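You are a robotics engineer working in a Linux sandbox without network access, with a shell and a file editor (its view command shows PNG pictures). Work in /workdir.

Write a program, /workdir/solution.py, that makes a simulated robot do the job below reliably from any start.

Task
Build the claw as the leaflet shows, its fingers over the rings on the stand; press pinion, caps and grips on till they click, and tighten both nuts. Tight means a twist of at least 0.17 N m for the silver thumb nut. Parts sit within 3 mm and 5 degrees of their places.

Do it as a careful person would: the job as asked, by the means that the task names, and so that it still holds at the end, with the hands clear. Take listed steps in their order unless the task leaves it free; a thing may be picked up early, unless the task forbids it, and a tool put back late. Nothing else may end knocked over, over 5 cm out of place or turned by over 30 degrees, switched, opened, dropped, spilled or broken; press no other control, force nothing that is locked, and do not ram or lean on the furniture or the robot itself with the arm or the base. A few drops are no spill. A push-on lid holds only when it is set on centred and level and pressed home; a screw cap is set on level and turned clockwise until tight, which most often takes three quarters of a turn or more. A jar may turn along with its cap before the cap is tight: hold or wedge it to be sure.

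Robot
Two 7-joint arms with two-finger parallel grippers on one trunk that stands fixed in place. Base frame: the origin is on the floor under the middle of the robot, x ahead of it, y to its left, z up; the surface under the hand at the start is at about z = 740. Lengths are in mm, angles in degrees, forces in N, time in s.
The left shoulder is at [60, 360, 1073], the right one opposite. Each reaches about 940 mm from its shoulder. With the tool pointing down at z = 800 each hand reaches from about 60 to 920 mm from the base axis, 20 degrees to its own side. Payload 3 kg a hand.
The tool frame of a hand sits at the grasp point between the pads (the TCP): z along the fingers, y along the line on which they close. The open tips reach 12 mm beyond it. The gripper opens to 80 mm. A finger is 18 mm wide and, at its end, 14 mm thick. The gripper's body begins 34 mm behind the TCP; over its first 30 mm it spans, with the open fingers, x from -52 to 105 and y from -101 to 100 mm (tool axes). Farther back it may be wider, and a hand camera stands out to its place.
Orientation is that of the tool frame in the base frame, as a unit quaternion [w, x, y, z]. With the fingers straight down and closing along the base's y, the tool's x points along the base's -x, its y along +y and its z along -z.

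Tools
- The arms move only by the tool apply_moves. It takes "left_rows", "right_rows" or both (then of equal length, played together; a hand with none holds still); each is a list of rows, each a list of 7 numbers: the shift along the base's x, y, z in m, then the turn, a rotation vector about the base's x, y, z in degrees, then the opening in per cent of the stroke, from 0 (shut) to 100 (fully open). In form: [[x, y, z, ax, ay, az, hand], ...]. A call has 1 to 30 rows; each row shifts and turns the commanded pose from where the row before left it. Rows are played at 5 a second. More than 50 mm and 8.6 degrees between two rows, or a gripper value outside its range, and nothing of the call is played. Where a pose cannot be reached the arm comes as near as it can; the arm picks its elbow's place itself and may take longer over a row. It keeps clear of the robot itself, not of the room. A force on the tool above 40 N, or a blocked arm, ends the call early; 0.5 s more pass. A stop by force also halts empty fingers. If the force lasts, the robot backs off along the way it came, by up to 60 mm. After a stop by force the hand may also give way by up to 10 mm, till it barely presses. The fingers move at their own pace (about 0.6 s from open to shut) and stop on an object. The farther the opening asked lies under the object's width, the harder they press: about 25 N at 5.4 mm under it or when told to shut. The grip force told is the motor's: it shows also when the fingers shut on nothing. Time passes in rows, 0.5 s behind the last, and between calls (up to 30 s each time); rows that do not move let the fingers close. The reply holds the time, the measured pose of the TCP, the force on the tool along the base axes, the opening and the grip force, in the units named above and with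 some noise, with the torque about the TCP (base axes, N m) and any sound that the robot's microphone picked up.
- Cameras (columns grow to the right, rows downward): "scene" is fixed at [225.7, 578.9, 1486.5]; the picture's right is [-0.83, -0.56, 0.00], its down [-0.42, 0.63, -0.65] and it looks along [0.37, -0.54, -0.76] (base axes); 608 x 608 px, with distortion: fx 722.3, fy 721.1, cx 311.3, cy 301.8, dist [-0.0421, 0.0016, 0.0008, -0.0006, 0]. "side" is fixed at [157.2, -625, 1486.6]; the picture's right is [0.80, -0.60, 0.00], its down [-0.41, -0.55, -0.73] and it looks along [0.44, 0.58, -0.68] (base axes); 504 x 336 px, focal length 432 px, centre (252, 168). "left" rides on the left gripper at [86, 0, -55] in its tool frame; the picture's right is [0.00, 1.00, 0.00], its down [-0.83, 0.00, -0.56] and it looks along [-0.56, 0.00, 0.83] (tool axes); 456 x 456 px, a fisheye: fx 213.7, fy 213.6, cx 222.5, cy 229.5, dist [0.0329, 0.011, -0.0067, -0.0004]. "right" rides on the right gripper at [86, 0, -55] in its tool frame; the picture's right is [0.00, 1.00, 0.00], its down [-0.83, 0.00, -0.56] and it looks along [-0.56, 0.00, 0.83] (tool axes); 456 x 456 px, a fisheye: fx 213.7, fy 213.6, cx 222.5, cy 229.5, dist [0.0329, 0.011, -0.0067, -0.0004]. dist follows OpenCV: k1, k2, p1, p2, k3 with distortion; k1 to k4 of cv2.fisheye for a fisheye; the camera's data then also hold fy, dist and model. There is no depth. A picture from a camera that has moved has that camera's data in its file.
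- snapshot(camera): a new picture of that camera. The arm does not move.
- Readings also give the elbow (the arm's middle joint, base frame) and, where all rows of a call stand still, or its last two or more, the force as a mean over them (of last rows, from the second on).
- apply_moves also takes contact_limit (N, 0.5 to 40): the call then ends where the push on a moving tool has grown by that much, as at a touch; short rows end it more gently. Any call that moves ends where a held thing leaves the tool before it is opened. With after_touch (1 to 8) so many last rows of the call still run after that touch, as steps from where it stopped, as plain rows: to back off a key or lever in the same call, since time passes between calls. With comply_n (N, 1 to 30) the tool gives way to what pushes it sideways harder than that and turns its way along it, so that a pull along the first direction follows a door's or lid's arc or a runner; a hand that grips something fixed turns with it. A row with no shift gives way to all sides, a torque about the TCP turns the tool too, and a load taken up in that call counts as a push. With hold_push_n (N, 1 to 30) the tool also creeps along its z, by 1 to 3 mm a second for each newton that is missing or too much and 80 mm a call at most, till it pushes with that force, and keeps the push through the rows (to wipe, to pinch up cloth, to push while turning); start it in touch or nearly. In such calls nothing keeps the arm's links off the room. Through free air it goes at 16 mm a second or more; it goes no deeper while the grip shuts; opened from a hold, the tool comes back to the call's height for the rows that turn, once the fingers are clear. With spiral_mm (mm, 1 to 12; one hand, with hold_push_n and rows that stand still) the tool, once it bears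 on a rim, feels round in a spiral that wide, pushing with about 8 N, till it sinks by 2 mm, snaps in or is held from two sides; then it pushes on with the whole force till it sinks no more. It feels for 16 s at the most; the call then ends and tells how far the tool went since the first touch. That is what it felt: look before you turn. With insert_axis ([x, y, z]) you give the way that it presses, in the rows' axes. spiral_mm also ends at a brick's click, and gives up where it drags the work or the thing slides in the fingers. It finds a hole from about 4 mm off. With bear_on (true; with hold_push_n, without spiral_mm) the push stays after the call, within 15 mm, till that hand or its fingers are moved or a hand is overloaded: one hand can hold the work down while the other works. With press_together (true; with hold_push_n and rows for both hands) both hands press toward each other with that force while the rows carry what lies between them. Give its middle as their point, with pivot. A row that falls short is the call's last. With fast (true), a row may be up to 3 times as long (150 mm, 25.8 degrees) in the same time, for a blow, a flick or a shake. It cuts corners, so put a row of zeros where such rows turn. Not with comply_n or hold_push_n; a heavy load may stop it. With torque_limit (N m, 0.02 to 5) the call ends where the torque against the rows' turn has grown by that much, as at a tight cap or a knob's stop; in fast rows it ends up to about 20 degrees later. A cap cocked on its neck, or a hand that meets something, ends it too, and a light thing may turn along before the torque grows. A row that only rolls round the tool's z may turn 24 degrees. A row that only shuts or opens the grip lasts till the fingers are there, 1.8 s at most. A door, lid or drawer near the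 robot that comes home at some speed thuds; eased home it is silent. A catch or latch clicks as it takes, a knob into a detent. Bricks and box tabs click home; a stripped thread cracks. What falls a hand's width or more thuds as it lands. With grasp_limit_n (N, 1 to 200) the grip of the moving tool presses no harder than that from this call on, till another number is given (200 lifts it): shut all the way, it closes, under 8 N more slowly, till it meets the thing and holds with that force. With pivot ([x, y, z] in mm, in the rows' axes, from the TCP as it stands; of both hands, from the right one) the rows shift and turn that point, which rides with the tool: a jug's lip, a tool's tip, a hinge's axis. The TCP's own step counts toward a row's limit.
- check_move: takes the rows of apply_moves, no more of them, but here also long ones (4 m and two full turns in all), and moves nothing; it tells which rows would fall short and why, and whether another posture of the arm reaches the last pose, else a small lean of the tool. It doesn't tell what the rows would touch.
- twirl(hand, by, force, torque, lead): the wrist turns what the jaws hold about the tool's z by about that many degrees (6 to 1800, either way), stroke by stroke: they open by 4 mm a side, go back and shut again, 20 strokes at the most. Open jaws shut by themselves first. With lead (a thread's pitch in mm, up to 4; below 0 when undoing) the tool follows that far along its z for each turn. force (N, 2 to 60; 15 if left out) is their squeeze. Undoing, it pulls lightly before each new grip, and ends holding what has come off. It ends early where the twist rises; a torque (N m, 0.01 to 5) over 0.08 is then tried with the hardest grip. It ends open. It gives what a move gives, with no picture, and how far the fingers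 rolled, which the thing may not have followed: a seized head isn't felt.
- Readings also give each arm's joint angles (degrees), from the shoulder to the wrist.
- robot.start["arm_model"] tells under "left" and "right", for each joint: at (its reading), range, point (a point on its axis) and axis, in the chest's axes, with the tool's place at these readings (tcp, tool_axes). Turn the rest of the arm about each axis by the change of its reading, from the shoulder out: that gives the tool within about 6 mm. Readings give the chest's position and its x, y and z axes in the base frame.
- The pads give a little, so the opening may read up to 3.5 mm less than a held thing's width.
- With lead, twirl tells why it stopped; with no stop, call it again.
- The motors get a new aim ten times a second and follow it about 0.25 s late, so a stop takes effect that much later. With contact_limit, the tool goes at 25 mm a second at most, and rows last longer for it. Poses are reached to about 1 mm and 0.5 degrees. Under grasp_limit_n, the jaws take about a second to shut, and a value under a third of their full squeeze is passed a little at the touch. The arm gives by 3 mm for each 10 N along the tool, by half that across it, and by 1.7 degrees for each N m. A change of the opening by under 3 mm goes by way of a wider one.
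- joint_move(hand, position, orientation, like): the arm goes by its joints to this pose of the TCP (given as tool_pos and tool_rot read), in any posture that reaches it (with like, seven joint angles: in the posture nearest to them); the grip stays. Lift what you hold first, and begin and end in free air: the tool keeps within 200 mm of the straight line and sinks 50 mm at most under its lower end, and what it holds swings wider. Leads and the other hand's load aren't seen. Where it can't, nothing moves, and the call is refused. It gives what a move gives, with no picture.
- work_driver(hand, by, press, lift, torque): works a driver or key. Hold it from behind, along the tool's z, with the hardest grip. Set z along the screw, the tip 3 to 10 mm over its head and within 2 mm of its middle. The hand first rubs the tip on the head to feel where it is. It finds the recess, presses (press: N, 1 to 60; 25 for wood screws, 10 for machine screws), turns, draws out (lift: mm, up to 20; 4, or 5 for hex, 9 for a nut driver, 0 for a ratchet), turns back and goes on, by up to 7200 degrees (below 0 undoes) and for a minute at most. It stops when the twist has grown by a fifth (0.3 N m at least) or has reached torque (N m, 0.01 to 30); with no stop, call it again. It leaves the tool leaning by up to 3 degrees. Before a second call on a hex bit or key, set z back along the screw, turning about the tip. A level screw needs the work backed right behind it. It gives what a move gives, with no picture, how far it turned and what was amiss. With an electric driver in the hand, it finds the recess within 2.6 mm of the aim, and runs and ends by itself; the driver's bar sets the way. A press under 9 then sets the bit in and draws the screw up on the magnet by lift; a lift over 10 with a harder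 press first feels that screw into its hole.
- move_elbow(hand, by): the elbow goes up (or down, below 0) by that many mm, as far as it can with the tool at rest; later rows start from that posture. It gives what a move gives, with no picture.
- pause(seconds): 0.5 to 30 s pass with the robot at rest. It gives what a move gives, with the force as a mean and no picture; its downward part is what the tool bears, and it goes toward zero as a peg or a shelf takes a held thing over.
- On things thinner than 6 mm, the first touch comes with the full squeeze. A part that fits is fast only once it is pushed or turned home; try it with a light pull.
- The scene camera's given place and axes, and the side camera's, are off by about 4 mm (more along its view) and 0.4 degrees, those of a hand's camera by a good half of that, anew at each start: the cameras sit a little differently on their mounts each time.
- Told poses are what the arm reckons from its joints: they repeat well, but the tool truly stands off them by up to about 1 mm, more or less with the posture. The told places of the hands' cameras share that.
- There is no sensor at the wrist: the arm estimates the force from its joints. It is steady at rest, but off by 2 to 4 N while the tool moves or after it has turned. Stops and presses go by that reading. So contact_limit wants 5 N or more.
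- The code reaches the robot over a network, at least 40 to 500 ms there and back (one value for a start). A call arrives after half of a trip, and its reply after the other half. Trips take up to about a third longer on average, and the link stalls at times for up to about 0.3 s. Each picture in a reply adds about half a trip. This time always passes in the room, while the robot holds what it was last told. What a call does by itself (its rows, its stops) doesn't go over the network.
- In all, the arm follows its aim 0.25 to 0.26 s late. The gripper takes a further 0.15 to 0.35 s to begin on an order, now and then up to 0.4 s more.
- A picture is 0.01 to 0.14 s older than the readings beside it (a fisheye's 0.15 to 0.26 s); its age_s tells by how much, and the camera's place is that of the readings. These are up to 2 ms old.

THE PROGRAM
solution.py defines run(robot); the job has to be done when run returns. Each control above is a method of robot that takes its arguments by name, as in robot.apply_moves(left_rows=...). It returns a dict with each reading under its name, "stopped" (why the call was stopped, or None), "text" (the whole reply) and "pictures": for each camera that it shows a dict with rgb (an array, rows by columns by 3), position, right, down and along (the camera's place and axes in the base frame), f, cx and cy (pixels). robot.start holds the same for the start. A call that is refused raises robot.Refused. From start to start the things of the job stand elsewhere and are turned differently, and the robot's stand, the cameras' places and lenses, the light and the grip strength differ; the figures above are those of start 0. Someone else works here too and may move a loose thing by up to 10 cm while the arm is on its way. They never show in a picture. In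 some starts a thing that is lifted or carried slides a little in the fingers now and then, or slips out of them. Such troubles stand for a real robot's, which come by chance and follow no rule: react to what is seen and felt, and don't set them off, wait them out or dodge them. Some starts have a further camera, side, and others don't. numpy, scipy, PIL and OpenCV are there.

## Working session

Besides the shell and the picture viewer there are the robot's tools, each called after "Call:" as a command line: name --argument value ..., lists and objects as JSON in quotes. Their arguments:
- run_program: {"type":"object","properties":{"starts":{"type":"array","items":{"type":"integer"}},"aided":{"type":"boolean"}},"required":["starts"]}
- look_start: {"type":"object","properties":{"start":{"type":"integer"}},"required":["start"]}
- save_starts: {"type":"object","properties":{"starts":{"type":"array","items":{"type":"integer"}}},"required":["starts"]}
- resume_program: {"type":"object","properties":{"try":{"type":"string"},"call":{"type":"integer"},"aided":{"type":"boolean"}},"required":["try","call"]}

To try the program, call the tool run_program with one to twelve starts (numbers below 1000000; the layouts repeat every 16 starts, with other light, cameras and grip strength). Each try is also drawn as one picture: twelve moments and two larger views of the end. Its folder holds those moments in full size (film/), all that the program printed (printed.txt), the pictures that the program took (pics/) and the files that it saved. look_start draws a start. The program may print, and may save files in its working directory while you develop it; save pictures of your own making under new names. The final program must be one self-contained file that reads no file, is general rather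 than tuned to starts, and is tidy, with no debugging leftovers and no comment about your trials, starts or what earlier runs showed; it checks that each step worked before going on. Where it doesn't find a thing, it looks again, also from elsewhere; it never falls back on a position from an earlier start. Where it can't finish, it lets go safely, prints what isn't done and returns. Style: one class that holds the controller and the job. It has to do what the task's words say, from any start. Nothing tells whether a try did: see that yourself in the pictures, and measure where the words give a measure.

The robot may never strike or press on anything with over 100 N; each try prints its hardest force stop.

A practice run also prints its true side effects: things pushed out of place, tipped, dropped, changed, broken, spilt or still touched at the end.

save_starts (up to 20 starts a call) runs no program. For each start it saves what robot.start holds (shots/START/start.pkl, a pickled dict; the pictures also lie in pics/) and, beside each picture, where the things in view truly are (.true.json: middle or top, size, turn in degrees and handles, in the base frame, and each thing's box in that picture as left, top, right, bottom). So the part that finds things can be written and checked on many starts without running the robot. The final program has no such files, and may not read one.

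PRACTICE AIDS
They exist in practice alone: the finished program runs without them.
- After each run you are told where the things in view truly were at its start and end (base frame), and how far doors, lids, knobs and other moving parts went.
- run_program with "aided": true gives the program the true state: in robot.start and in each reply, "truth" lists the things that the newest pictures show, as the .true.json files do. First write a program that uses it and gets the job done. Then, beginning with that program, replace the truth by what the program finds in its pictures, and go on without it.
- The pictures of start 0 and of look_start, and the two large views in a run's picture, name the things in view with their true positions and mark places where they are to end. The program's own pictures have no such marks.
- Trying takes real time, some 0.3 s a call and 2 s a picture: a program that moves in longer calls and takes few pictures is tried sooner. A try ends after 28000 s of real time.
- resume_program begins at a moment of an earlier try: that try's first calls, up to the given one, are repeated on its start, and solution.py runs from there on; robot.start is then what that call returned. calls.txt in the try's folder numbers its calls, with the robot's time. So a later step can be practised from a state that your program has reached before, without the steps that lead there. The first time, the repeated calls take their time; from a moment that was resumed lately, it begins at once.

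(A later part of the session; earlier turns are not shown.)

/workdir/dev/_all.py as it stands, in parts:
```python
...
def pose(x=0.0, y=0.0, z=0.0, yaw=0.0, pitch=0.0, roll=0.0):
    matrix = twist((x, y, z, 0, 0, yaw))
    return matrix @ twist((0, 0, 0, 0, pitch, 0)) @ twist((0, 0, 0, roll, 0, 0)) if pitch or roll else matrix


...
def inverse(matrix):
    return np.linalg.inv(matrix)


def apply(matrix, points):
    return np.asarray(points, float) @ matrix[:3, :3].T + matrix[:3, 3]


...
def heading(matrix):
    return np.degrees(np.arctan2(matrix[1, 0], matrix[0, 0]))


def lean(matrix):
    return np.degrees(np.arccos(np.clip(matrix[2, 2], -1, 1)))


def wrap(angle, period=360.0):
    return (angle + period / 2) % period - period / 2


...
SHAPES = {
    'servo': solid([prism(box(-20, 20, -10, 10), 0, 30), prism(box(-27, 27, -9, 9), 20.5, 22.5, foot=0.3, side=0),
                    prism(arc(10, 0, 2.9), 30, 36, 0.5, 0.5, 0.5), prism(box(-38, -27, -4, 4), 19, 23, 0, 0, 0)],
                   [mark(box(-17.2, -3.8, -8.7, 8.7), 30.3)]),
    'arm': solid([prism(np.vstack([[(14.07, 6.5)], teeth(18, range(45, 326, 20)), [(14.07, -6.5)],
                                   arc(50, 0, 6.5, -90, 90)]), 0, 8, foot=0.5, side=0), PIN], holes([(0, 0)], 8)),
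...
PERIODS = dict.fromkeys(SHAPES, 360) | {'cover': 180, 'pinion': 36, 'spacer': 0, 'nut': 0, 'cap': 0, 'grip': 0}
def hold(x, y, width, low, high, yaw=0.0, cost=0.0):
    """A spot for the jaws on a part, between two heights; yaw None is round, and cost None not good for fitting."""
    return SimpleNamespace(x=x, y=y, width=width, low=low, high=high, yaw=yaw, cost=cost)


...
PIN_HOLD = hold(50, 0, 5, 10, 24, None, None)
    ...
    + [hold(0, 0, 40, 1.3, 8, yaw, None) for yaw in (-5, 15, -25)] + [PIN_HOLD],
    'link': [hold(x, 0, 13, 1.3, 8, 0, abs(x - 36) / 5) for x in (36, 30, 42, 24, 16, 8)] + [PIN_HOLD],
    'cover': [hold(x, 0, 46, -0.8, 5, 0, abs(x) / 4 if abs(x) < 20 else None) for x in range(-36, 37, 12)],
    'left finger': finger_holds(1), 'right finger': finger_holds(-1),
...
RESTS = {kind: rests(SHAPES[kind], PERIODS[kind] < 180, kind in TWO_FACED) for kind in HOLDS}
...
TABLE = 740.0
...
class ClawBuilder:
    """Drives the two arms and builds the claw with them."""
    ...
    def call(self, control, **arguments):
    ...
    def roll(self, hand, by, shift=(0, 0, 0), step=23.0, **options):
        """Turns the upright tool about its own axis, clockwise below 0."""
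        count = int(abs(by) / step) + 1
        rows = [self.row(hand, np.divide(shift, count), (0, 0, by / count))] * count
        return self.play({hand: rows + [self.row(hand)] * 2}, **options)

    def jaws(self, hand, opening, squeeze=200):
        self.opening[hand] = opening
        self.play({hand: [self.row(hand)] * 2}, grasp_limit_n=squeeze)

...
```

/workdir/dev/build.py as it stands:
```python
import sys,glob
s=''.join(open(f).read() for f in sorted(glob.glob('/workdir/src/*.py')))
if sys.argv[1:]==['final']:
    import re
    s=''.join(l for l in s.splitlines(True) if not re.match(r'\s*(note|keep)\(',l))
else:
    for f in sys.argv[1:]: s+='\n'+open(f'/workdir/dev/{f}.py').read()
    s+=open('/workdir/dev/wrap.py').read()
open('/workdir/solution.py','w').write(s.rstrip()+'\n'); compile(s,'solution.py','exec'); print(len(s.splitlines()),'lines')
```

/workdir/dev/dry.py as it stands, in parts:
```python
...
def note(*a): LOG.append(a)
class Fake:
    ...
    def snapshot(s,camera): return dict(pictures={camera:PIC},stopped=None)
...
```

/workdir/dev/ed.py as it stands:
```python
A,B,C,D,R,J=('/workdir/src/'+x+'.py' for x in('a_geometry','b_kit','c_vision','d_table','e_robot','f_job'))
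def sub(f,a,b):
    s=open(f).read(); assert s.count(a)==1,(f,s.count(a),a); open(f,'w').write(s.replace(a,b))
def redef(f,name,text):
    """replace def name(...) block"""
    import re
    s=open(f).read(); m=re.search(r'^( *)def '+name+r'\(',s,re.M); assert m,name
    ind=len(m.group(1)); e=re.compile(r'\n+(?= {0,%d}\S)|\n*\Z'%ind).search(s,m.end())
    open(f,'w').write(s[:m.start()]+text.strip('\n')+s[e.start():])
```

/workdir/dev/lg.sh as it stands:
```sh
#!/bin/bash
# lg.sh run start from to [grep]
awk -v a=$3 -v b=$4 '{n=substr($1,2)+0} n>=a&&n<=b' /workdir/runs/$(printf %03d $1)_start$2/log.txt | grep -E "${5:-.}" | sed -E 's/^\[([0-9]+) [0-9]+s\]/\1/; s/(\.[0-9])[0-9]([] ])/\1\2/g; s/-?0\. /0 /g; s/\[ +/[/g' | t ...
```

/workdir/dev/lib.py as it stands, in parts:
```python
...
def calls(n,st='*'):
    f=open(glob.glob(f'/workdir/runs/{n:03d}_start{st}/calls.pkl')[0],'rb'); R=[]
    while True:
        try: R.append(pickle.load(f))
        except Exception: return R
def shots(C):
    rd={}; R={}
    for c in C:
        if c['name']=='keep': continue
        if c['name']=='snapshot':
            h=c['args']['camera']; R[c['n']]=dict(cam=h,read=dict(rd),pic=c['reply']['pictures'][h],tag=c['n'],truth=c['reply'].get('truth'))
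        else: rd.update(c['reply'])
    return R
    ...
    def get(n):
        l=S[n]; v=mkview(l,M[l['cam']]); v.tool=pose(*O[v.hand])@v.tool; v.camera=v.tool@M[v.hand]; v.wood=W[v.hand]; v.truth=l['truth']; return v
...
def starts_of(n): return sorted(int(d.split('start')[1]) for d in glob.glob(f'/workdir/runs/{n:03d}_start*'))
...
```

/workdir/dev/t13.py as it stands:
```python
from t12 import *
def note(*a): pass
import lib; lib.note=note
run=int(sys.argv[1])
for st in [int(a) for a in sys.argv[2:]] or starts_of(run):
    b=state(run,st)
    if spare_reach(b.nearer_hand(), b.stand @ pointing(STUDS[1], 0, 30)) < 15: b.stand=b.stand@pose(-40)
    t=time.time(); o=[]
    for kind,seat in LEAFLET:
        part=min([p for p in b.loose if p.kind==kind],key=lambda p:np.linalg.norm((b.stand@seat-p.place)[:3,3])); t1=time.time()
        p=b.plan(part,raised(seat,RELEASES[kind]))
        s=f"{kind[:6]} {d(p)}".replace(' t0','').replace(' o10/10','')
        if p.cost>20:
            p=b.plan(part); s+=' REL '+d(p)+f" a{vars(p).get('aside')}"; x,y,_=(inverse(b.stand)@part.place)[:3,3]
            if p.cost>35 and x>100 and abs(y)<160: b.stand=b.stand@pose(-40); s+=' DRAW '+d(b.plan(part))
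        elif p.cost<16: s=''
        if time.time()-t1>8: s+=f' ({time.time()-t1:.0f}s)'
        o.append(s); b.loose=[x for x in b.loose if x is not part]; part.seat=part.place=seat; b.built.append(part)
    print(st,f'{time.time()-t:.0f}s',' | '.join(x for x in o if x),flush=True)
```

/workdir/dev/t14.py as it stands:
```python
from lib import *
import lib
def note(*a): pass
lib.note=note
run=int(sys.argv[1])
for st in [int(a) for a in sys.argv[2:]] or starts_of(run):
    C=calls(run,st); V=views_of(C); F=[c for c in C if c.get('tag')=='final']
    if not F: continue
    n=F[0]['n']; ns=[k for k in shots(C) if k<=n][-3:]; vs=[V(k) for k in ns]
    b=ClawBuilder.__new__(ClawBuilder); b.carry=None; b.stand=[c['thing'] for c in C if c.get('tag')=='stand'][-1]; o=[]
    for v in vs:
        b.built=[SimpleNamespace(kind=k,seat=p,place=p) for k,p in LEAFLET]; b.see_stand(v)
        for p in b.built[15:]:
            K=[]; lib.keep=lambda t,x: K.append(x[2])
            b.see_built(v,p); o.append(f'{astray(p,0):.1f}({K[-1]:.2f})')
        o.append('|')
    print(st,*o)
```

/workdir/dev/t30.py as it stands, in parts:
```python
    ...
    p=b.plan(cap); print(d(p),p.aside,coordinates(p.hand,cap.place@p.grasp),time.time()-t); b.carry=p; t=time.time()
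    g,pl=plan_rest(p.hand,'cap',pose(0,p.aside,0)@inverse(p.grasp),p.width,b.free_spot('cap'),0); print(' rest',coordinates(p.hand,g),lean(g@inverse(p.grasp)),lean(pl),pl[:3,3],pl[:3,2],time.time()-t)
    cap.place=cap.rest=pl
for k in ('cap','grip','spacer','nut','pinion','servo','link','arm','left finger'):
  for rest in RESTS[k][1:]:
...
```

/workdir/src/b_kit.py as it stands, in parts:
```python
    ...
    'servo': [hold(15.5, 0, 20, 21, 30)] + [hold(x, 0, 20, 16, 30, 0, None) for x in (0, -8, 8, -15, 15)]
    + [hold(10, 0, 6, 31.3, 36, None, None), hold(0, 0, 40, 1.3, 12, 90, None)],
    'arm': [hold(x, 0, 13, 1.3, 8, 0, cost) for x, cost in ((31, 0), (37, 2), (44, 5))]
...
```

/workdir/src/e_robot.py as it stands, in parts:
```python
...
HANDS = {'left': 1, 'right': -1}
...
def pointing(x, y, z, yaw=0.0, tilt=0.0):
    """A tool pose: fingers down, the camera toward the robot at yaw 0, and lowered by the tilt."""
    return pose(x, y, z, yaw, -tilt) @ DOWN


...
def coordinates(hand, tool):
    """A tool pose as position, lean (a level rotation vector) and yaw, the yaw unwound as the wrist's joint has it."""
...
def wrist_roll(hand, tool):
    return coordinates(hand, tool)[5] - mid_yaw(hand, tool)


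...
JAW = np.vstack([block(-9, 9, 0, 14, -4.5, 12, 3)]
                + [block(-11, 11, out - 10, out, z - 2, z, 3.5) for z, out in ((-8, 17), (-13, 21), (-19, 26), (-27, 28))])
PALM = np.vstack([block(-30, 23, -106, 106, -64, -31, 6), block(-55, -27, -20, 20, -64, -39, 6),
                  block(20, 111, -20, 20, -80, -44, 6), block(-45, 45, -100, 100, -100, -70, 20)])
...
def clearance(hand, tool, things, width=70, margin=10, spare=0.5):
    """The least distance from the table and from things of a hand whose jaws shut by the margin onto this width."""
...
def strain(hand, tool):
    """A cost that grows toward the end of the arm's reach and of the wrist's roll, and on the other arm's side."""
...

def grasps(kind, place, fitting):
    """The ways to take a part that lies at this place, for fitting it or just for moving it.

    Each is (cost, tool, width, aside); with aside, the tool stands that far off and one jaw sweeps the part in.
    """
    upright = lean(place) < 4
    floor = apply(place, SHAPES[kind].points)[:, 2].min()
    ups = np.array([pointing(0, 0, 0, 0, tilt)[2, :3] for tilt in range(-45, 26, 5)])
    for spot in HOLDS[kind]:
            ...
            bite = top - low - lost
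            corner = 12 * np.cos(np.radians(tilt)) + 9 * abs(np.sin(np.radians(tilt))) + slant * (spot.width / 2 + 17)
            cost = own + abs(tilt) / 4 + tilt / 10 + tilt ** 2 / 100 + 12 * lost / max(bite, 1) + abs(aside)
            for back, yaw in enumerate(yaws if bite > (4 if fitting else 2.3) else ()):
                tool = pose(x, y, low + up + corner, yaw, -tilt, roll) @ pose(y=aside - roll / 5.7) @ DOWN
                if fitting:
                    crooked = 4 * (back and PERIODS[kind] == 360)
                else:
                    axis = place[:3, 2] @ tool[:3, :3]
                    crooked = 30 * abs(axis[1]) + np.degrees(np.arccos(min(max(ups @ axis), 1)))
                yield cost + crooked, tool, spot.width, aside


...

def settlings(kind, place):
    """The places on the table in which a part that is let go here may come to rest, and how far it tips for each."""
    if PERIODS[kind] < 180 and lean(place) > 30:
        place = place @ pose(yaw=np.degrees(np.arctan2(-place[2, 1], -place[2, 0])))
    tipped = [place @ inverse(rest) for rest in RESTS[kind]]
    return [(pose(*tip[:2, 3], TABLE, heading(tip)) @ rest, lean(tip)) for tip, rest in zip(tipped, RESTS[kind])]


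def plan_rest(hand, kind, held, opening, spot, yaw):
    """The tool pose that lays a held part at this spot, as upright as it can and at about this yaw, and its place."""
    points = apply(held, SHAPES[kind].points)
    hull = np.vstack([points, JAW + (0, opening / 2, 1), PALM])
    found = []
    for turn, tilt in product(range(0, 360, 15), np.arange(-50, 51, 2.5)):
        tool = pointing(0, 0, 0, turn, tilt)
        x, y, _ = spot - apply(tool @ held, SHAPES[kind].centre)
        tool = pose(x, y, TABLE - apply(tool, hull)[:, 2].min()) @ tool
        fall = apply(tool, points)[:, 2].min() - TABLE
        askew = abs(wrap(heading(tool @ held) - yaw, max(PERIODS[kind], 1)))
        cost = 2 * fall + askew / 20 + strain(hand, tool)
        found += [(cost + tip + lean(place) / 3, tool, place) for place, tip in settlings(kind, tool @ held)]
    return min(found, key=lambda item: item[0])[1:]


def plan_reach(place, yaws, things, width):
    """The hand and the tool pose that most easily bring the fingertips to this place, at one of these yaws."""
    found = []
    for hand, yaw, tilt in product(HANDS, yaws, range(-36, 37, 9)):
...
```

```bash
cd /workdir/dev; cat > /tmp/e.py <<'E'
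from ed import *
import re
s=open(R).read()
i=s.index('def settlings'); j=s.index('def plan_rest')
s=s[:i]+s[j:]
s=s.replace('def grasps(','''def settling(kind, ups):
    """A cost for a part to tip from each of these ways up (in its axes) into each resting pose, upright being best."""
    if PERIODS[kind] < 180:
        ups = np.c_[-np.hypot(ups[:, 0], ups[:, 1]), np.zeros(len(ups)), ups[:, 2]]
    resting = np.array(RESTS[kind])[:, 2, :3]
    return np.degrees(np.arccos(np.clip(ups @ resting.T, -1, 1)) + np.arccos(np.clip(resting[:, 2], -1, 1)) / 3)


def grasps(''')
open(R,'w').write(s)
sub(R,"""                    axis = place[:3, 2] @ tool[:3, :3]
                    crooked = 30 * abs(axis[1]) + np.degrees(np.arccos(min(max(ups @ axis), 1)))
""","""                    held = tool[:3, :3].T @ place[:3, :3]
                    crooked = 30 * abs(held[1, 2]) + (1 + lean(place) / 90) * settling(kind, ups @ held).min()
""")
redef(R,'plan_rest','''
def plan_rest(hand, kind, held, opening, spot, yaw):
    """The tool pose that lays a held part at this spot, as upright as it can and at about this yaw, and its place."""
    points = apply(held, SHAPES[kind].points)
    hull = np.vstack([points, JAW + (0, opening / 2, 1), PALM])
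    found = []
    for turn, tilt in product(range(0, 360, 15), np.arange(-50, 51, 2.5)):
        tool = pointing(0, 0, 0, turn, tilt)
        x, y, _ = spot - apply(tool @ held, SHAPES[kind].centre)
        tool = pose(x, y, TABLE - apply(tool, hull)[:, 2].min()) @ tool
        fall = apply(tool, points)[:, 2].min() - TABLE
        askew = abs(wrap(heading(tool @ held) - yaw, max(PERIODS[kind], 1)))
        costs = settling(kind, (tool @ held)[2:3, :3])[0] + 2 * fall + askew / 20 + strain(hand, tool)
        found.append((costs.min(), tool, RESTS[kind][costs.argmin()]))
    _, tool, rest = min(found, key=lambda item: item[0])
    if PERIODS[kind] < 180 and lean(rest) > 1:
        return tool, pose(*spot, heading(tool @ held @ pose(pitch=-90))) @ rest
    return tool, pose(*spot, heading(tool @ held @ inverse(rest))) @ rest
''')
sub(B,"""for x in (36, 30, 42, 24, 16, 8)] + [PIN_HOLD],""","""for x in (36, 30, 42, 24, 16, 8)]
    + [hold(25, 0, 63, 1.3, 8, 90, None), PIN_HOLD],""")
E
PYTHONPATH=. python /tmp/e.py; sed -i "s/,'arm','left finger')/)/" t30.py; export OMP_NUM_THREADS=1; time timeout 500 python -u t30.py | tail -n +12
```

```text
0.6930899185880852 89.9999990376984 [ 0.99 -0.14  0.  ] 0.44380903244018555
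fit inf
70r t105 o10/10 0 [827.11 -63.31 755.22  -2.16 -14.84  -8.27] 0.1532745361328125
 rest [450.33 -48.78 755.22  14.49  -3.88  75.  ] 89.9999990376984 90.0 [448.52 -55.54 746.48] [0.26 0.97 0.  ] 0.47326111793518066
fit inf
54l t60 o10/10 0 [ 450.33  -48.78  758.39  -28.98    7.76 -105.  ] 0.15676379203796387
 rest [ 407.06  -25.99  755.42   45.88  -12.29 -105.  ] 12.499999999999972 0.0 [410.   -15.02 740.  ] [0. 0. 1.] 0.48235249519348145
fit 1l t0 o10/10
cap 180 ['159 w13 103>90', '54 w13 13>0']
cap 90 ['61 w13 90>90', '53 w13 12>0']
grip 90 ['61 w17 90>90', '50 w17 12>0']
grip 180 ['158 w17 103>90', '50 w17 13>0']
spacer 90 ['61 w12 90>90', '54 w12 12>0']
nut 180 ['160 w24 103>90', '33 w24 37>37', '3 w24 1>0']
nut 37 ['4 w24 1>0']
nut 90 ['42 w24 38>37', '3 w24 1>0']
pinion 180 ['131 w24 120>121', '73 w24 91>90', '50 w24 13>0']
pinion 121 ['74 w24 91>90', '50 w24 12>0']
pinion 90 ['61 w24 90>90', '50 w24 12>0']
servo 90 ['70 w40 90>90', '51 w40 12>0']
servo 90 ['59 w40 13>0']
servo 168 ['161 w20 168>168', '161 w20 168>168', '161 w20 168>168', '161 w20 168>168']
link 90 ['127 w5 90>90', '53 w63 13>0']
link 90 ['146 w5 90>90', '54 w63 12>0']
link 164 ['154 w63 99>90', '54 w63 12>0']
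link 161 ['127 w63 91>90', '53 w63 12>0']
link 158 ['122 w63 91>90', '54 w63 12>0']
real	1m3.561s
user	1m1.858s
sys	0m1.086s
```

```bash
cd /workdir/dev; sed -i 's|np.clip(resting\[:, 2\], -1, 1)) / 3)|np.clip(resting[:, 2], -1, 1)) / 2.5)|' ../src/e_robot.py; export OMP_NUM_THREADS=1; (timeout 500 python -u t30.py | tail -n +13 > /tmp/a.txt &  sleep 2; timeout 550 python -u t13.py 17 > /tmp/b.txt; wait); cat /tmp/a.txt /tmp/b.txt
```

```text
fit inf
82r t105 o10/10 0 [827.11 -63.31 755.22  -2.16 -14.84  -8.27] 0.1553325653076172
 rest [450.33 -48.78 755.22  14.49  -3.88  75.  ] 89.9999990376984 90.0 [448.52 -55.54 746.48] [0.26 0.97 0.  ] 0.4922306537628174
fit inf
54l t60 o10/10 0 [ 450.33  -48.78  758.39  -28.98    7.76 -105.  ] 0.13256597518920898
 rest [ 407.06  -25.99  755.42   45.88  -12.29 -105.  ] 12.499999999999972 0.0 [410.   -15.02 740.  ] [0. 0. 1.] 0.49882054328918457
fit 1l t0 o10/10
cap 180 ['177 w13 103>90', '54 w13 13>0']
cap 90 ['73 w13 90>90', '53 w13 12>0']
grip 90 ['73 w17 90>90', '50 w17 12>0']
grip 180 ['176 w17 103>90', '50 w17 13>0']
spacer 90 ['73 w12 90>90', '54 w12 12>0']
nut 180 ['178 w24 103>90', '38 w24 37>37', '3 w24 1>0']
nut 37 ['4 w24 1>0']
nut 90 ['47 w24 38>37', '3 w24 1>0']
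pinion 180 ['155 w24 120>121', '87 w24 91>90', '50 w24 13>0']
pinion 121 ['88 w24 91>90', '50 w24 12>0']
pinion 90 ['73 w24 90>90', '50 w24 12>0']
servo 90 ['82 w40 90>90', '51 w40 12>0']
servo 90 ['59 w40 13>0']
servo 168 ['192 w20 168>168', '193 w20 168>168', '193 w20 168>168', '193 w20 168>168']
link 90 ['139 w5 90>90', '53 w63 13>0']
link 90 ['158 w5 90>90', '54 w63 12>0']
link 164 ['171 w63 99>90', '54 w63 12>0']
link 161 ['144 w63 91>90', '53 w63 12>0']
link 158 ['138 w63 91>90', '54 w63 12>0']
64 29s link 20l t15 |  (14s)
65 17s left f inf REL 14l t0 o10/10 a0
66 39s servo inf REL 36r t20 o60/10 a25.0 | nut inf REL 11r t27 o10/10 a0 | cap 22l t30 REL 14l t25 o10/10 a0 (20s)
68 25s link inf REL 19l t0 o10/10 a0 | cap 27r t30 REL 26r t30 o10/10 a0
70 49s spacer inf REL 35l t5 o68/10 a-29.0 (12s) | left f inf REL 6l t0 o10/10 a0 |  (12s) |  (10s)
73 26s spacer inf REL 40r t20 o39/10 a-14.5 DRAW 16r t30 o10/10 (8s) | right  50l t40 o6/10 REL 8l t5 o10/10 a0
74 75s servo inf REL 26r t30 o10/10 a0 | pinion 23l t25 REL 19l t20 o10/10 a0 | link inf REL 1l t0 o10/10 a0 (10s) | nut inf REL 0r t0 o10/10 a0 | left f 17l |  (10s) | grip 19r t30 (27s)
76 23s  (11s)
78 62s link inf REL 11l t5 o6/10 a0 | spacer inf REL 39l t5 o39/10 a14.5 DRAW 11l t25 o10/10 (11s) | cap inf REL inf aNone (32s)
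```

```bash
cd /workdir/dev; cat > q.py <<'E'
from lib import *
place=pose(470,0,740,33)@RESTS['servo'][3]
W=sorted([w for w in grasps('servo',place,False) if w[2]==40],key=lambda w:w[0]); print(len(W))
for c,t,w,a in W[:12]:
    print(round(c),coordinates('left',t).round(),a,clearance('left',t,[(SHAPES['servo'],place)],40,10),clearance('left',t,[],40,10))
E
python q.py
```

```text
420
146 [ 471.    1.  776.   38.   25. -237.] 0 -10.410922748639905 -10.410922748639905
146 [471.   1. 776. -38. -25. -57.] 0 -10.410922748639905 -10.410922748639905
149 [ 471.    1.  778.   38.   25. -237.] 0 -8.21092274863986 -8.21092274863986
149 [471.   1. 778. -38. -25. -57.] 0 -8.21092274863986 -8.21092274863986
152 [ 471.    1.  779.   38.   25. -237.] 0 -6.910922748639905 -6.910922748639905
152 [471.   1. 779. -38. -25. -57.] 0 -6.910922748639905 -6.910922748639905
152 [ 471.    1.  776.   42.   27. -237.] 0 -20.024437869748226 -20.024437869748226
152 [471.   1. 776. -42. -27. -57.] 0 -20.024437869748226 -20.024437869748226
154 [ 471.    1.  776.   34.   22. -237.] 0 -0.5498581874229558 -0.5498581874229558
154 [471.   1. 776. -34. -22. -57.] 0 -0.5498581874229558 -0.5498581874229558
155 [ 478.    5.  777.   38.   25. -237.] -7.5 -9.21092274863986 -9.21092274863986
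155 [ 465.   -3.  777.   38.   25. -237.] 7.5 -9.21092274863986 -9.21092274863986
```

```bash
cd /workdir/dev; cat > q.py <<'E'
from lib import *
place=pose(470,0,740,33)@RESTS['servo'][3]
W=sorted([w for w in grasps('servo',place,False) if w[2]==40],key=lambda w:w[0]); print(len(W))
k=0
for c,t,w,a in W:
  if clearance('left',t,[],40,10)>0.9 and k<12:
    k+=1; print(round(c),coordinates('left',t).round(),a,[round(float(clearance('left',t,[(SHAPES['servo'],place)],w+2*abs(a),10,2.5)),1) for w in (40,41,42)])
E
python q.py
```

```text
420
157 [ 471.    1.  778.   34.   22. -237.] 0 [-0.2, 0.5, 1.0]
157 [471.   1. 778. -34. -22. -57.] 0 [-0.2, 0.5, 1.0]
160 [ 471.    1.  780.   34.   22. -237.] 0 [0.2, 0.8, 1.2]
160 [471.   1. 780. -34. -22. -57.] 0 [0.2, 0.8, 1.2]
163 [ 471.    1.  776.   29.   19. -237.] 0 [-0.5, 0.2, 0.5]
163 [471.   1. 776. -29. -19. -57.] 0 [-0.5, 0.2, 0.5]
166 [ 471.    1.  778.   29.   19. -237.] 0 [-0.2, 0.5, 1.0]
166 [471.   1. 778. -29. -19. -57.] 0 [-0.2, 0.5, 1.0]
169 [ 471.    1.  780.   29.   19. -237.] 0 [0.5, 1.0, 1.5]
169 [471.   1. 780. -29. -19. -57.] 0 [0.5, 1.0, 1.5]
172 [ 478.    5.  777.   29.   19. -237.] -7.5 [-0.2, 0.5, 1.0]
172 [ 465.   -3.  777.   29.   19. -237.] 7.5 [0.6, 1.0, 1.5]
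```

```bash
cd /workdir/dev; sed -i 's/hold(0, 0, 40, 1.3, 12, 90, None)/hold(0, 0, 41, 1.3, 12, 90, None)/' ../src/b_kit.py; ./lg.sh 17 73 270 425 "=====|twist|SETB|built|yaw" ; sed -i 's/seat=p,place=p)/seat=p,place=p,fast=True)/' t14.py; python t14.py 17; ./lg.sh 17 79 495 506 "pick|loose|SETB"
```

```text
279 yaw 198.1 22.7
280 twist [True] 170.6 [-33.9 0.1 32.0]
282 yaw 170.9 23.5
283 twist [True, False] 131.2 [-34.3 -0.4 31.9]
285 yaw 131.0 23.5
286 twist [True, False, False] 90.9 [-34.4 0.2 31.6]
288 yaw 90.9 22.9
289 twist [True, False, False, False] 51.5 [-35.4 0.8 31.4]
291 yaw 51.1 22.8
292 twist [True, False, False, False, False] 11.3 [-34.0 1.7 32.3]
294 yaw 10.9 23.0
295 twist [True, False, False, False, False, False] -28.8 [-34.3 0.8 32.2]
298 built nut [-0.0 0.1 0.0 0 ] 0.68
298 SETBACK the nut is not tight
302 yaw 197.7 23.3
303 twist [False] 157.8 [-34.4 0.3 32.4]
305 yaw 157.8 23.2
306 twist [False, True] 142.9 [-34.1 0.2 32.4]
308 yaw 143.0 23.0
309 twist [False, True, True] 138.7 [-34.2 0.2 32.4]
311 yaw 139.1 22.9
312 twist [False, True, True, False] 99.4 [-34.2 0.3 32.4]
314 yaw 99.2 22.8
315 twist [False, True, True, False, False] 59.3 [-34.2 0.1 32.3]
317 yaw 59.1 22.0
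318 twist [False, True, True, False, False, True] 50.4 [-34. 0.3 32.3]
320 yaw 50.5 23.2
321 twist [False, True, True, False, False, True, True] 49.5 [-34. 0.3 32.2]
324 built nut [-0.0 -0.0 -0.1 0 ] 0.66
324 ===== 10 nut
342 built nut [-0.2 0.1 4.6 0 ] 0.69
382 yaw 194.0 23.1
383 twist [False] 154.1 [56.1 0.5 33.1]
385 yaw 154.1 22.8
386 twist [False, True] 139.5 [56.3 0.4 33.0]
388 yaw 139.6 23.4
389 twist [False, True, False] 99.8 [56.4 0.3 33.0]
391 yaw 99.8 23.3
392 twist [False, True, False, False] 59.9 [56.4 0.4 33.0]
394 yaw 59.9 23.6
395 twist [False, True, False, False, False] 19.7 [56.8 0.3 33.0]
397 yaw 19.7 22.6
398 twist [False, True, False, False, False, True] 14.9 [56.7 0.3 33.0]
400 yaw 14.9 22.9
401 twist [False, True, False, False, False, True, True] 6.0 [56.8 0.3 33.1]
403 yaw 6.1 23.1
404 twist [False, True, False, False, False, True, True, False] -33.3 [56.9 0.0 33.3]
407 built nut [-0.0 0.1 -0.5 0 ] 0.74
407 SETBACK the nut is not tight
411 yaw 193.7 22.9
412 twist [False] 154.2 [56.1 0.0 32.5 ]
414 yaw 153.6 22.9
415 twist [False, True] 125.4 [56.0 -0.0 32.5 ]
417 yaw 125.5 23.1
418 twist [False, True, False] 85.7 [55.8 -0.1 32.6 ]
420 yaw 85.7 22.8
421 twist [False, True, False, True] 62.6 [55.9 0.3 32.5 ]
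423 yaw 62.7 22.8
424 twist [False, True, False, True, False] 22.9 [56.0 0.2 32.5 ]
64 0.3(0.70) 0.4(0.68) 0.6(0.65) 0.6(0.73) | 0.5(0.67) 0.2(0.62) 0.4(0.74) 0.8(0.59) | 0.9(0.58) 0.8(0.48) 0.5(0.81) 0.8(0.60) |
66 0.7(0.76) 0.9(0.72) 0.3(0.80) 1.1(0.79) | 0.7(0.68) 1.4(0.72) 0.5(0.84) 1.3(0.69) | 0.5(0.52) 1.8(0.61) 0.2(0.39) 1.1(0.82) |
68 0.8(0.71) 0.5(0.68) 0.4(0.76) 0.2(0.78) | 0.2(0.72) 0.1(0.58) 0.3(0.73) 0.0(0.79) | 0.6(0.58) 1.0(0.52) 0.4(0.82) 0.4(0.75) |
70 1.2(0.71) 0.5(0.66) 0.5(0.67) 1.2(0.73) | 0.7(0.62) 0.7(0.69) 0.5(0.75) 1.5(0.67) | 0.9(0.44) 0.8(0.50) 0.5(0.69) 1.8(0.76) |
73 0.9(0.69) 0.7(0.70) 0.4(0.73) 1.4(0.76) | 0.3(0.71) 0.7(0.64) 0.6(0.70) 1.0(0.75) | 0.3(0.68) 1.3(0.45) 0.5(0.73) 1.3(0.55) |
74 1.0(0.71) 0.7(0.70) 0.3(0.69) 0.6(0.75) | 1.2(0.65) 0.3(0.66) 0.4(0.77) 0.8(0.70) | 0.3(0.46) 1.0(0.55) 0.2(0.68) 0.3(0.74) |
76 0.5(0.75) 0.5(0.70) 1.2(0.60) 0.7(0.75) | 0.6(0.74) 0.6(0.68) 1.0(0.74) 0.5(0.72) | 0.5(0.68) 0.6(0.47) 0.7(0.73) 0.8(0.62) |
78 1.3(0.73) 1.3(0.68) 0.7(0.76) 1.1(0.76) | 1.0(0.66) 1.8(0.67) 1.1(0.80) 1.1(0.79) | 0.2(0.51) 2.0(0.53) 0.6(0.71) 1.2(0.71) |
79 1.1(0.75) 0.7(0.70) 1.1(0.76) 0.5(0.79) | 1.2(0.67) 0.4(0.69) 1.2(0.81) 0.4(0.75) | 0.2(0.49) 0.6(0.63) 1.5(0.70) 0.1(0.78) |
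498 pick grip right cost 6.9 at [630 -246. 744.] grasp [0 0 18.1] tool [9. -5. 60.] open 10 10
500 loose [-3.4 0.7 0 0 0 0 ] 0.8 0.79
500 SETBACK the grip lies otherwise than it seemed
501 pick grip right cost 6.9 at [627. -246. 744.] grasp [0 0 18.1] tool [9. -5. 60.] open 10 10
503 loose [0.0 -0.5 0 0 0 0 ] 0.7 0.77
505 loose [-0.1 0.4 0 0 0 0 ] 0.7 0.76
```

```bash
cd /workdir/dev; cat > t31.py <<'E'
from lib import *
for r in map(int,sys.argv[1:]):
  for st in starts_of(r):
    C=[c for c in calls(r,st) if c['name']=='apply_moves']; D=[]; G=[]; F=[]
    for a,b,c in zip(C,C[1:],C[2:]):
        if 'torque_limit' in b['args']:
            h='left' if 'left_rows' in b['args'] else 'right'
            T=[x['reply'][h+'_torque'][2] for x in (a,b,c)]; D.append((T[1]-T[0],T[1]-T[2],T[1])); G.append(a['reply'][h+'_gripper_force']); F.append('T' if b['reply']['stopped'] else '.')
    if D: D=np.array(D); print(r,st,'grip',np.mean(G).round(1),len(D),'mean',D.mean(0),'sd',D.std(0),''.join(F))
E
python t31.py 13 15 17
```

```text
13 16 grip 25.2 10 mean [-0.01 -0.01  0.03] sd [0.11 0.09 0.08] TT.TTTTT.T
13 17 grip 25.0 11 mean [-0.01  0.03 -0.01] sd [0.15 0.09 0.08] .T.TT.TTTTT
13 18 grip 35.9 10 mean [-0.07 -0.04 -0.04] sd [0.11 0.04 0.06] TT.TT.TTTT
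13 20 grip 39.0 9 mean [-0.07  0.   -0.03] sd [0.12 0.06 0.1 ] .TTTTTTTT
13 21 grip 33.0 9 mean [0.03 0.03 0.03] sd [0.11 0.05 0.05] TTTT.TTTT
13 23 grip 29.0 10 mean [-0.02 -0.02 -0.  ] sd [0.09 0.08 0.06] TT.T.TTTTT
13 24 grip 39.8 8 mean [ 0.03 -0.05  0.02] sd [0.2  0.09 0.14] TTTTTTTT
13 25 grip 42.0 8 mean [0.01 0.01 0.03] sd [0.18 0.07 0.07] TTTTTTTT
13 26 grip 20.9 10 mean [0.03 0.   0.07] sd [0.14 0.06 0.07] TT.TTTT.TT
13 27 grip 25.9 26 mean [0.03 0.03 0.01] sd [0.11 0.07 0.08] ...T..TTTTT..T..T..TT.T..T
13 28 grip 38.2 8 mean [-0.06 -0.08 -0.03] sd [0.13 0.07 0.1 ] TTTTTTTT
13 31 grip 34.0 10 mean [-0.02  0.03  0.01] sd [0.16 0.05 0.09] .TTTTTT.TT
15 35 grip 22.8 9 mean [-0.01 -0.01  0.02] sd [0.05 0.08 0.07] .TTTTTTTT
15 36 grip 39.3 5 mean [-0.03 -0.01 -0.02] sd [0.18 0.05 0.1 ] TT.TT
15 37 grip 37.0 9 mean [ 0.01 -0.01 -0.01] sd [0.06 0.08 0.05] TT.TTTTTT
15 38 grip 25.1 15 mean [ 0.    0.03 -0.01] sd [0.12 0.1  0.06] ..TT.TTT.T..T.T
15 39 grip 32.1 8 mean [ 0.02 -0.02  0.02] sd [0.15 0.06 0.06] TTTTTTTT
15 40 grip 31.1 9 mean [ 0.01 -0.01  0.03] sd [0.14 0.05 0.09] TTTTTT.TT
15 41 grip 41.2 8 mean [ 0.03 -0.02  0.02] sd [0.08 0.08 0.08] TTTTTTTT
15 43 grip 22.1 10 mean [-0.02 -0.03  0.02] sd [0.16 0.05 0.07] TT.TTT.TTT
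15 45 grip 40.1 9 mean [-0.02 -0.02 -0.01] sd [0.14 0.08 0.1 ] TTTT.TTTT
17 64 grip 43.1 9 mean [-0.03 -0.06 -0.03] sd [0.11 0.07 0.07] TTTT.TTTT
17 65 grip 34.8 8 mean [ 0.01 -0.02  0.02] sd [0.14 0.11 0.09] TTTTTTTT
17 66 grip 24.2 9 mean [ 0.02 -0.    0.03] sd [0.16 0.05 0.06] TTTTT.TTT
17 68 grip 27.0 14 mean [-0.    0.02  0.02] sd [0.12 0.05 0.08] ..TT.TT.T..TTT
17 70 grip 29.1 11 mean [0.03 0.03 0.06] sd [0.09 0.06 0.08] TTT.TT.TT.T
17 73 grip 23.0 29 mean [ 0.01  0.03 -0.04] sd [0.14 0.08 0.11] T......TT..TT.T...TT..T.T..TT
17 74 grip 40.2 8 mean [-0.05 -0.06 -0.01] sd [0.12 0.06 0.06] TTTTTTTT
17 76 grip 33.0 9 mean [-0.11 -0.07 -0.05] sd [0.15 0.09 0.1 ] .TTTTTTTT
17 78 grip 38.0 9 mean [-0.03 -0.03 -0.03] sd [0.15 0.1  0.09] TTTT.TTTT
17 79 grip 24.1 11 mean [-0.01  0.    0.03] sd [0.08 0.06 0.05] .TT.TT.TTTT
```

```bash
cd /workdir/dev; sed -n '268,284p' ../runs/017_start73/calls.txt | cut -c1-220; cat ../runs/017_start73/printed.txt | tail -30 | cut -c1-300; cat wrap.py; cat > q.py <<'E'
from lib import *
C=calls(17,73)
for c in C:
    if c['n'] in (280,283) and c['name']!='keep': print(c['reply']['text'][:1200])
E
python q.py; ./lg.sh 17 73 225 279 "=====|stroke|built|down|entry"
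```

```text
268 551.6 s apply_moves
269 553.0 s apply_moves
270 556.1 s apply_moves
271 557.7 s apply_moves
272 560.9 s apply_moves
273 562.3 s apply_moves
274 565.5 s apply_moves
275 566.9 s apply_moves
276 569.2 s apply_moves
277 570.8 s apply_moves
278 573.2 s apply_moves
279 574.6 s apply_moves
280 581.7 s apply_moves
281 583.1 s apply_moves
282 584.4 s apply_moves
283 593.6 s apply_moves
284 595.0 s apply_moves
The claw is built.


# ======== development only
import pickle as _pickle, time as _time
np.set_printoptions(suppress=True, linewidth=220, precision=2)
_LOG = open('log.txt', 'w')
_PKL = open('calls.pkl', 'wb')
_N = [0, 0.0]
def note(*a):
    print(f'[{_N[0]} {_N[1]:.0f}s]', *[round(float(x), 2) if isinstance(x, (float, np.floating)) else x for x in a], file=_LOG, flush=True)
def keep(tag, thing):
    _pickle.dump(dict(n=_N[0], name='keep', tag=tag, thing=thing), _PKL); _PKL.flush()
class _Enough(Exception): pass
class _Spy:
    def __init__(s, r):
        s._r = r; s.start = r.start; s.Refused = r.Refused
        _pickle.dump(dict(n=0, name='start', args={}, reply=dict(r.start)), _PKL)
    def __getattr__(s, name):
        def f(**kw):
            _N[0] += 1
            if _N[1] > globals().get('LIMIT', 1e9): raise _Enough()
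            try: r = getattr(s._r, name)(**kw)
            except s._r.Refused as e: note('REFUSED', name, str(e)[:300]); raise
            _N[1] = r.get('time', _N[1])
            _pickle.dump(dict(n=_N[0], name=name, args=kw, reply=dict(r)), _PKL); _PKL.flush()
            if r.get('stopped') and 'asked' not in r['stopped']: note('STOPPED', r['stopped'][:300])
            return r
        return f
_run = run
def run(robot):
    t = _time.process_time()
    try: _run(_Spy(robot))
    except _Enough: print('time limit')
    finally: note('cpu', _time.process_time() - t)
time: 581.7
left_tool_pos: [480.3, 400.6, 1000.1]
left_tool_rot: [0.0, 0.003, 1.0, 0.001]
left_wrist_force: [2.0, -2.2, -0.6]
left_torque: [0.46, 0.32, 0.02]
left_gripper_width: 23.4
left_gripper_force: 0.0
left_joint angles: [6.7, -16.4, -12.2, 147.5, -4.7, 48.6, -2.2]
left_elbow: [49.9, 379.1, 1398.9]
right_tool_pos: [606.5, -7.4, 819.5]
right_tool_rot: [-0.001, 0.997, -0.082, 0.002]
right_wrist_force: [-2.2, -0.1, 1.8]
right_torque: [-0.01, -0.11, 0.02]
right_gripper_width: 22.8
right_gripper_force: 23.6
right_joint angles: [15.7, 39.1, 18.3, 103.4, -18.1, 40.1, -126.5]
right_elbow: [303.0, -264.0, 1269.0]
right joints allow a turn about the tool's z of: [290.0, -100.0]
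chest position: [-0.1, -0.0, 1073.1]
chest axes: [[1.0, 0.0, 0.0], [0.0, 1.0, 0.0], [0.0, 0.0, 1.0]]
stopped in row 20 (right hand): the torque grew by the amount asked; the commanded pose is now the measured one
time: 593.6
left_tool_pos: [480.2, 400.5, 1000.2]
left_tool_rot: [0.0, 0.003, 1.0, 0.001]
left_wrist_force: [2.3, -1.7, -1.4]
left_mean force: [2.46, -1.69, -1.52]
left_torque: [0.39, 0.43, 0.08]
left_gripper_width: 23.4
left_gripper_force: 0.2
left_joint angles: [6.7, -16.4, -12.2, 147.5, -4.7, 48.6, -2.2]
left_elbow: [49.9, 379.1, 1398.9]
right_tool_pos: [606.1, -7.9, 819.4]
right_tool_rot: [0.0, 0.911, -0.413, -0.001]
right_wrist_force: [-2.2, 0.5, 0.5]
right_mean force: [-3.25, -0.53, 1.19]
right_torque: [-0.1, -0.03, 0.1]
right_gripper_width: 22.8
right_gripper_force: 22.9
right_joint angles: [21.9, 38.1, 11.6, 103.7, -11.1, 39.4, -91.4]
right_elbow: [294.1, -247.9, 1271.8]
right joints allow a turn about the tool's z of: [250.0, -140.0]
chest position: [-0.2, -0.0, 1073.1]
chest axes: [[1.0, 0.0, 0.0001], [0.0, 1.0, 0.0], [-0.0001, 0.0, 1.0]]
234 entry [-0.0 0.1 -0.0 0.1 0.3 -0.1] above -0.09
235 down [-0.0 -0.0 -0.0 0.0 0.3 -0.1] False
240 built nut [-0.3 -0.1 3.7 0 ] 0.65
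244 stroke 4.2 [-33.9 -0.6 36.1] 23.1
248 stroke 3.7 [-34.0 -0.8 35.9] 22.8
252 stroke 3.2 [-34.5 -0.4 34.9] 23.1
256 stroke 2.6 [-34.5 0.1 34.8] 22.8
260 stroke 2.1 [-34.2 -0.8 34.0] 22.8
264 stroke 1.6 [-34.4 -0.1 32.3] 22.8
268 stroke 1.0 [-34.2 -0.6 32.5] 22.8
272 stroke 0.5 [-34.2 -0.7 32.5] 22.8
276 stroke 0.2 [-34.8 -0.9 32.0] 22.8
```

```bash
cd /workdir/dev; cat > t32.py <<'E'
from lib import *
for r in (13,15):
  for st in starts_of(r):
    C=calls(r,st); S=shots(C); 
    stand=[c['thing'] for c in C if c.get('tag')=='stand']
    if not stand: continue
    o=[]
    for n,s in S.items():
        for t in s['truth'] or []:
            if 'nut' in t['name']:
                p=apply(inverse(stand[-1]),t['centre']); e=(round(p[0]/10),t['foot_top_z'][0],t['yaw'],{k:v for k,v in t.items() if k not in('name','centre','foot_top_z','yaw','size','box','boxes')})
                if not o or o[-1][1][:3]!=e[:3]: o.append((n,e))
    print(r,st,[(n,e[:3]) for n,e in o][-4:])
print(o[-1])
E
python t32.py | cut -c1-220
```

```text
13 16 [(4, (-2, 744.0, -107.0)), (281, (6, 830.0, -77.0)), (291, (6, 807.0, 47.0)), (343, (6, 803.0, -112.0))]
13 17 [(193, (-3, 830.0, -160.0)), (203, (-3, 807.0, -30.0)), (261, (-3, 803.0, 158.0)), (280, (-3, 803.0, 159.0))]
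13 18 [(4, (-1, 744.0, 42.0)), (285, (6, 830.0, 42.0)), (295, (6, 807.0, 166.0)), (347, (6, 803.0, -4.0))]
13 20 [(4, (0, 744.0, 7.0)), (211, (-3, 830.0, 127.0)), (221, (-3, 807.0, -110.0)), (273, (-3, 803.0, 94.0))]
13 21 [(265, (-20, 740.0, -161.0)), (272, (6, 830.0, -138.0)), (282, (6, 807.0, -15.0)), (334, (6, 803.0, -176.0))]
13 23 [(197, (-3, 831.0, -112.0)), (207, (-4, 807.0, 10.0)), (262, (-3, 803.0, -155.0)), (297, (-3, 803.0, -153.0))]
13 24 [(4, (-15, 740.0, 63.0)), (204, (-4, 830.0, -179.0)), (214, (-3, 807.0, -55.0)), (263, (-3, 803.0, 157.0))]
13 25 [(226, (-3, 831.0, -126.0)), (236, (-3, 807.0, -1.0)), (285, (-3, 803.0, -158.0)), (304, (-3, 803.0, -156.0))]
13 26 [(324, (-24, 740.0, -66.0)), (331, (6, 830.0, -48.0)), (341, (6, 807.0, 77.0)), (393, (6, 803.0, -77.0))]
13 27 [(223, (-4, 807.0, -58.0)), (278, (-3, 803.0, 134.0)), (295, (-3, 803.0, 132.0)), (314, (-3, 803.0, 133.0))]
13 28 [(263, (5, 830.0, 5.0)), (273, (6, 807.0, 129.0)), (322, (5, 803.0, -31.0)), (416, (6, 803.0, -31.0))]
13 31 [(4, (-6, 744.0, -61.0)), (315, (6, 830.0, -13.0)), (325, (6, 807.0, 112.0)), (377, (6, 803.0, -53.0))]
15 35 [(205, (-3, 830.0, 20.0)), (215, (-3, 807.0, 148.0)), (268, (-3, 803.0, -12.0)), (287, (-3, 803.0, -11.0))]
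15 36 [(220, (-3, 830.0, 129.0)), (230, (-3, 807.0, -107.0)), (282, (-3, 803.0, 82.0)), (300, (-3, 803.0, 84.0))]
15 37 [(304, (-20, 740.0, -165.0)), (311, (6, 829.0, -166.0)), (321, (6, 807.0, -47.0)), (370, (6, 803.0, 148.0))]
15 38 [(223, (-3, 807.0, -56.0)), (281, (-3, 803.0, 140.0)), (300, (-3, 803.0, 143.0)), (361, (-3, 803.0, 142.0))]
15 39 [(210, (-3, 830.0, -111.0)), (220, (-3, 807.0, 10.0)), (270, (-3, 803.0, -139.0)), (301, (-3, 803.0, -137.0))]
15 40 [(196, (-3, 830.0, -179.0)), (206, (-3, 807.0, -54.0)), (256, (-3, 803.0, 145.0)), (275, (-3, 803.0, 146.0))]
15 41 [(251, (-4, 807.0, 0.0)), (300, (-3, 803.0, -170.0)), (319, (-3, 803.0, -169.0)), (368, (-3, 803.0, -170.0))]
15 43 [(229, (-3, 830.0, 177.0)), (239, (-3, 807.0, -59.0)), (292, (-3, 803.0, 140.0)), (311, (-3, 803.0, 142.0))]
15 45 [(4, (12, 740.0, 171.0)), (285, (6, 830.0, 171.0)), (295, (6, 807.0, -42.0)), (347, (6, 803.0, 157.0))]
15 46 [(3, (0, 744.0, 8.0))]
15 47 [(4, (-6, 744.0, -61.0))]
(4, (-6, 744.0, -61.0, {'tilt': 0}))
```

```bash
cd /workdir/dev; cat > x6.py <<'E'
LIMIT = 5000
def run(robot):
    b = ClawBuilder(robot)
    h = min(HANDS, key=lambda h: b.tool(h)[2, 3])
    b.opening[h] = 0
    home = b.tool(h)
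    def yaw(tag):
        r = robot.snapshot(camera=h)
        note(tag, [(t['name'][:6], t['yaw']) for t in r['truth'] if 'nut' in t['name'] or 'body' in t['name']], 'roll', wrist_roll(h, b.tool(h)))
    def back(least=0):
        if wrist_roll(h, b.tool(h)) < least:
            b.jaws(h, 30); b.roll(h, 120 - wrist_roll(h, b.tool(h)), (home - b.tool(h))[:3, 3] * 0.5)
    def stair(tag, shut, step, count=18):
        limit, o = (0.3 if shut else 0.12), []
        back(50); b.jaws(h, 0 if shut else 30)
        for i in range(count):
            if wrist_roll(h, b.tool(h)) < -120: back(); b.jaws(h, 0 if shut else 30)
            s = b.roll(h, -4.9 * step, step=step, torque_limit=limit); o.append(f'{limit:.2f}{"T" if s else "."}')
            limit = max(limit + (0.03 if s else -0.03), 0.02)
        note(tag, *o); b.jaws(h, 30); yaw(tag)
    back(); yaw('begin')
    for f, a in ((3, 200), (3, 40), (6, 40), (9, 40), (12, 40), (16, 40), (200, 40)):
        back(-100); b.jaws(h, 0, f); g = b.readings[h + '_gripper_force']
        b.roll(h, -a, step=1.5 if a < 100 else 8); b.jaws(h, 30); yaw(f'squeeze {f} {g}')
    stair('slow', True, 1.5); stair('null slow', False, 1.5)
    stair('mid', True, 5); stair('null mid', False, 5)
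    back(); b.jaws(h, 0); b.roll(h, -90); b.jaws(h, 30); yaw('fast')
    back(); r = b.call('twirl', hand=h, by=60, force=60, torque=0.6); note(r['stopped'], r['text'][-300:]); yaw('twirl')
E
python build.py x6
```

```text
2021 lines
```

Call:
resume_program --try "017_start73" --call 272 --aided true

```text
start 73: the program crashed; ended at 582 s after 9 calls; force stops 0; side effects: claw nut0 is still touched; picture: runs/018_start73/film.png
truly, at the start (base frame, mm): claw body middle [723.0, -10.0, 775.0], turned -90.0 degrees; blue servo middle [658.0, -146.0, 762.0], turned 133.0 degrees; geared arm middle [531.0, 119.0, 752.0], turned 11.0 degrees; straight link middle [584.0, 356.0, 752.0], turned -38.0 degrees; left claw finger middle [810.0, 178.0, 755.0], turned 67.0 degrees; short brass spacer middle [741.0, -367.0, 745.0], turned 172.0 degrees; geared arm middle [662.0, 174.0, 756.0], turned 98.0 degrees; straight link middle [507.0, 18.0, 752.0], turned 114.0 degrees; right claw finger middle [831.0, 358.0, 751.0], turned -116.0 degrees; short brass spacer middle [870.0, -80.0, 745.0], turned 4.0 degrees; claw cover middle [772.0, -284.0, 754.0], turned -90.0 degrees; red pinion middle [653.0, -367.0, 748.0], turned 131.0 degrees; push-on cap middle [550.0, -90.0, 746.0], turned -77.0 degrees; push-on cap middle [584.0, -380.0, 746.0], turned -11.0 degrees; rubber grip middle [475.0, -207.0, 749.0], turned -64.0 degrees; silver thumb nut middle [503.0, -103.0, 746.0], turned 129.0 degrees
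truly, at the end (base frame, mm): claw body middle [685.0, -8.0, 775.0], turned -90.0 degrees; blue servo middle [600.0, -40.0, 776.0], turned -90.0 degrees; geared arm middle [656.0, -36.0, 800.0], turned -122.0 degrees; straight link middle [699.0, -32.0, 800.0], turned -121.0 degrees; left claw finger middle [810.0, 178.0, 755.0], turned 67.0 degrees; short brass spacer middle [606.0, -8.0, 793.0], turned -83.0 degrees; geared arm middle [655.0, 20.0, 800.0], turned -57.0 degrees; straight link middle [699.0, 16.0, 800.0], turned -59.0 degrees; right claw finger middle [831.0, 358.0, 751.0], turned -116.0 degrees; claw cover middle [651.0, -8.0, 800.0], turned 90.0 degrees; red pinion middle [616.0, -40.0, 796.0], turned -89.0 degrees; push-on cap middle [470.0, -19.0, 746.0], turned -63.0 degrees; push-on cap middle [584.0, -380.0, 746.0], turned -11.0 degrees; rubber grip middle [475.0, -207.0, 749.0], turned -64.0 degrees; silver thumb nut middle [606.0, -8.0, 809.0], turned -122.0 degrees; push-on cap middle [726.0, -175.0, 750.0], turned -74.0 degrees
Traceback (most recent call last):
  File "solution.py", line 2019, in run
    try: _run(_Spy(robot))
         ~~~~^^^^^^^^^^^^^
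  File "solution.py", line 1983, in run
    b.roll(h, -a, step=1.5 if a < 100 else 8); b.jaws(h, 30); yaw(f'squeeze {f} {g}')
    ~~~~~~^^^^^^^^^^^^^^^^^^^^^^^^^^^^^^^^^^^
  File "solution.py", line 1318, in roll
    return self.play({hand: rows + [self.row(hand)] * 2}, **options)
           ~~~~~~~~~^^^^^^^^^^^^^^^^^^^^^^^^^^^^^^^^^^^^^^^^^^^^^^^^
  File "solution.py", line 1288, in play
    raise Setback(stopped)
<run_path>.Setback: stopped in row 12 (right hand): the held thing left the tool; the commanded pose is now the measured one
```

```bash
cd /workdir/dev; python - <<'E'
s=open('x6.py').read()
s=s.replace("((3, 200), (3, 40), (6, 40), (9, 40), (12, 40), (16, 40), (200, 40))","((12, 130), (6, 30), (6, 30), (6, 30), (9, 30), (12, 30), (16, 30), (200, 40))")
s=s.replace("        b.roll(h, -a, step=1.5 if a < 100 else 8); b.jaws","        with suppress(Setback): b.roll(h, -a, step=1.5 if a < 100 else 8)\n        b.jaws")
open('x6.py','w').write(s)
E
python build.py x6
```

```text
2022 lines
```

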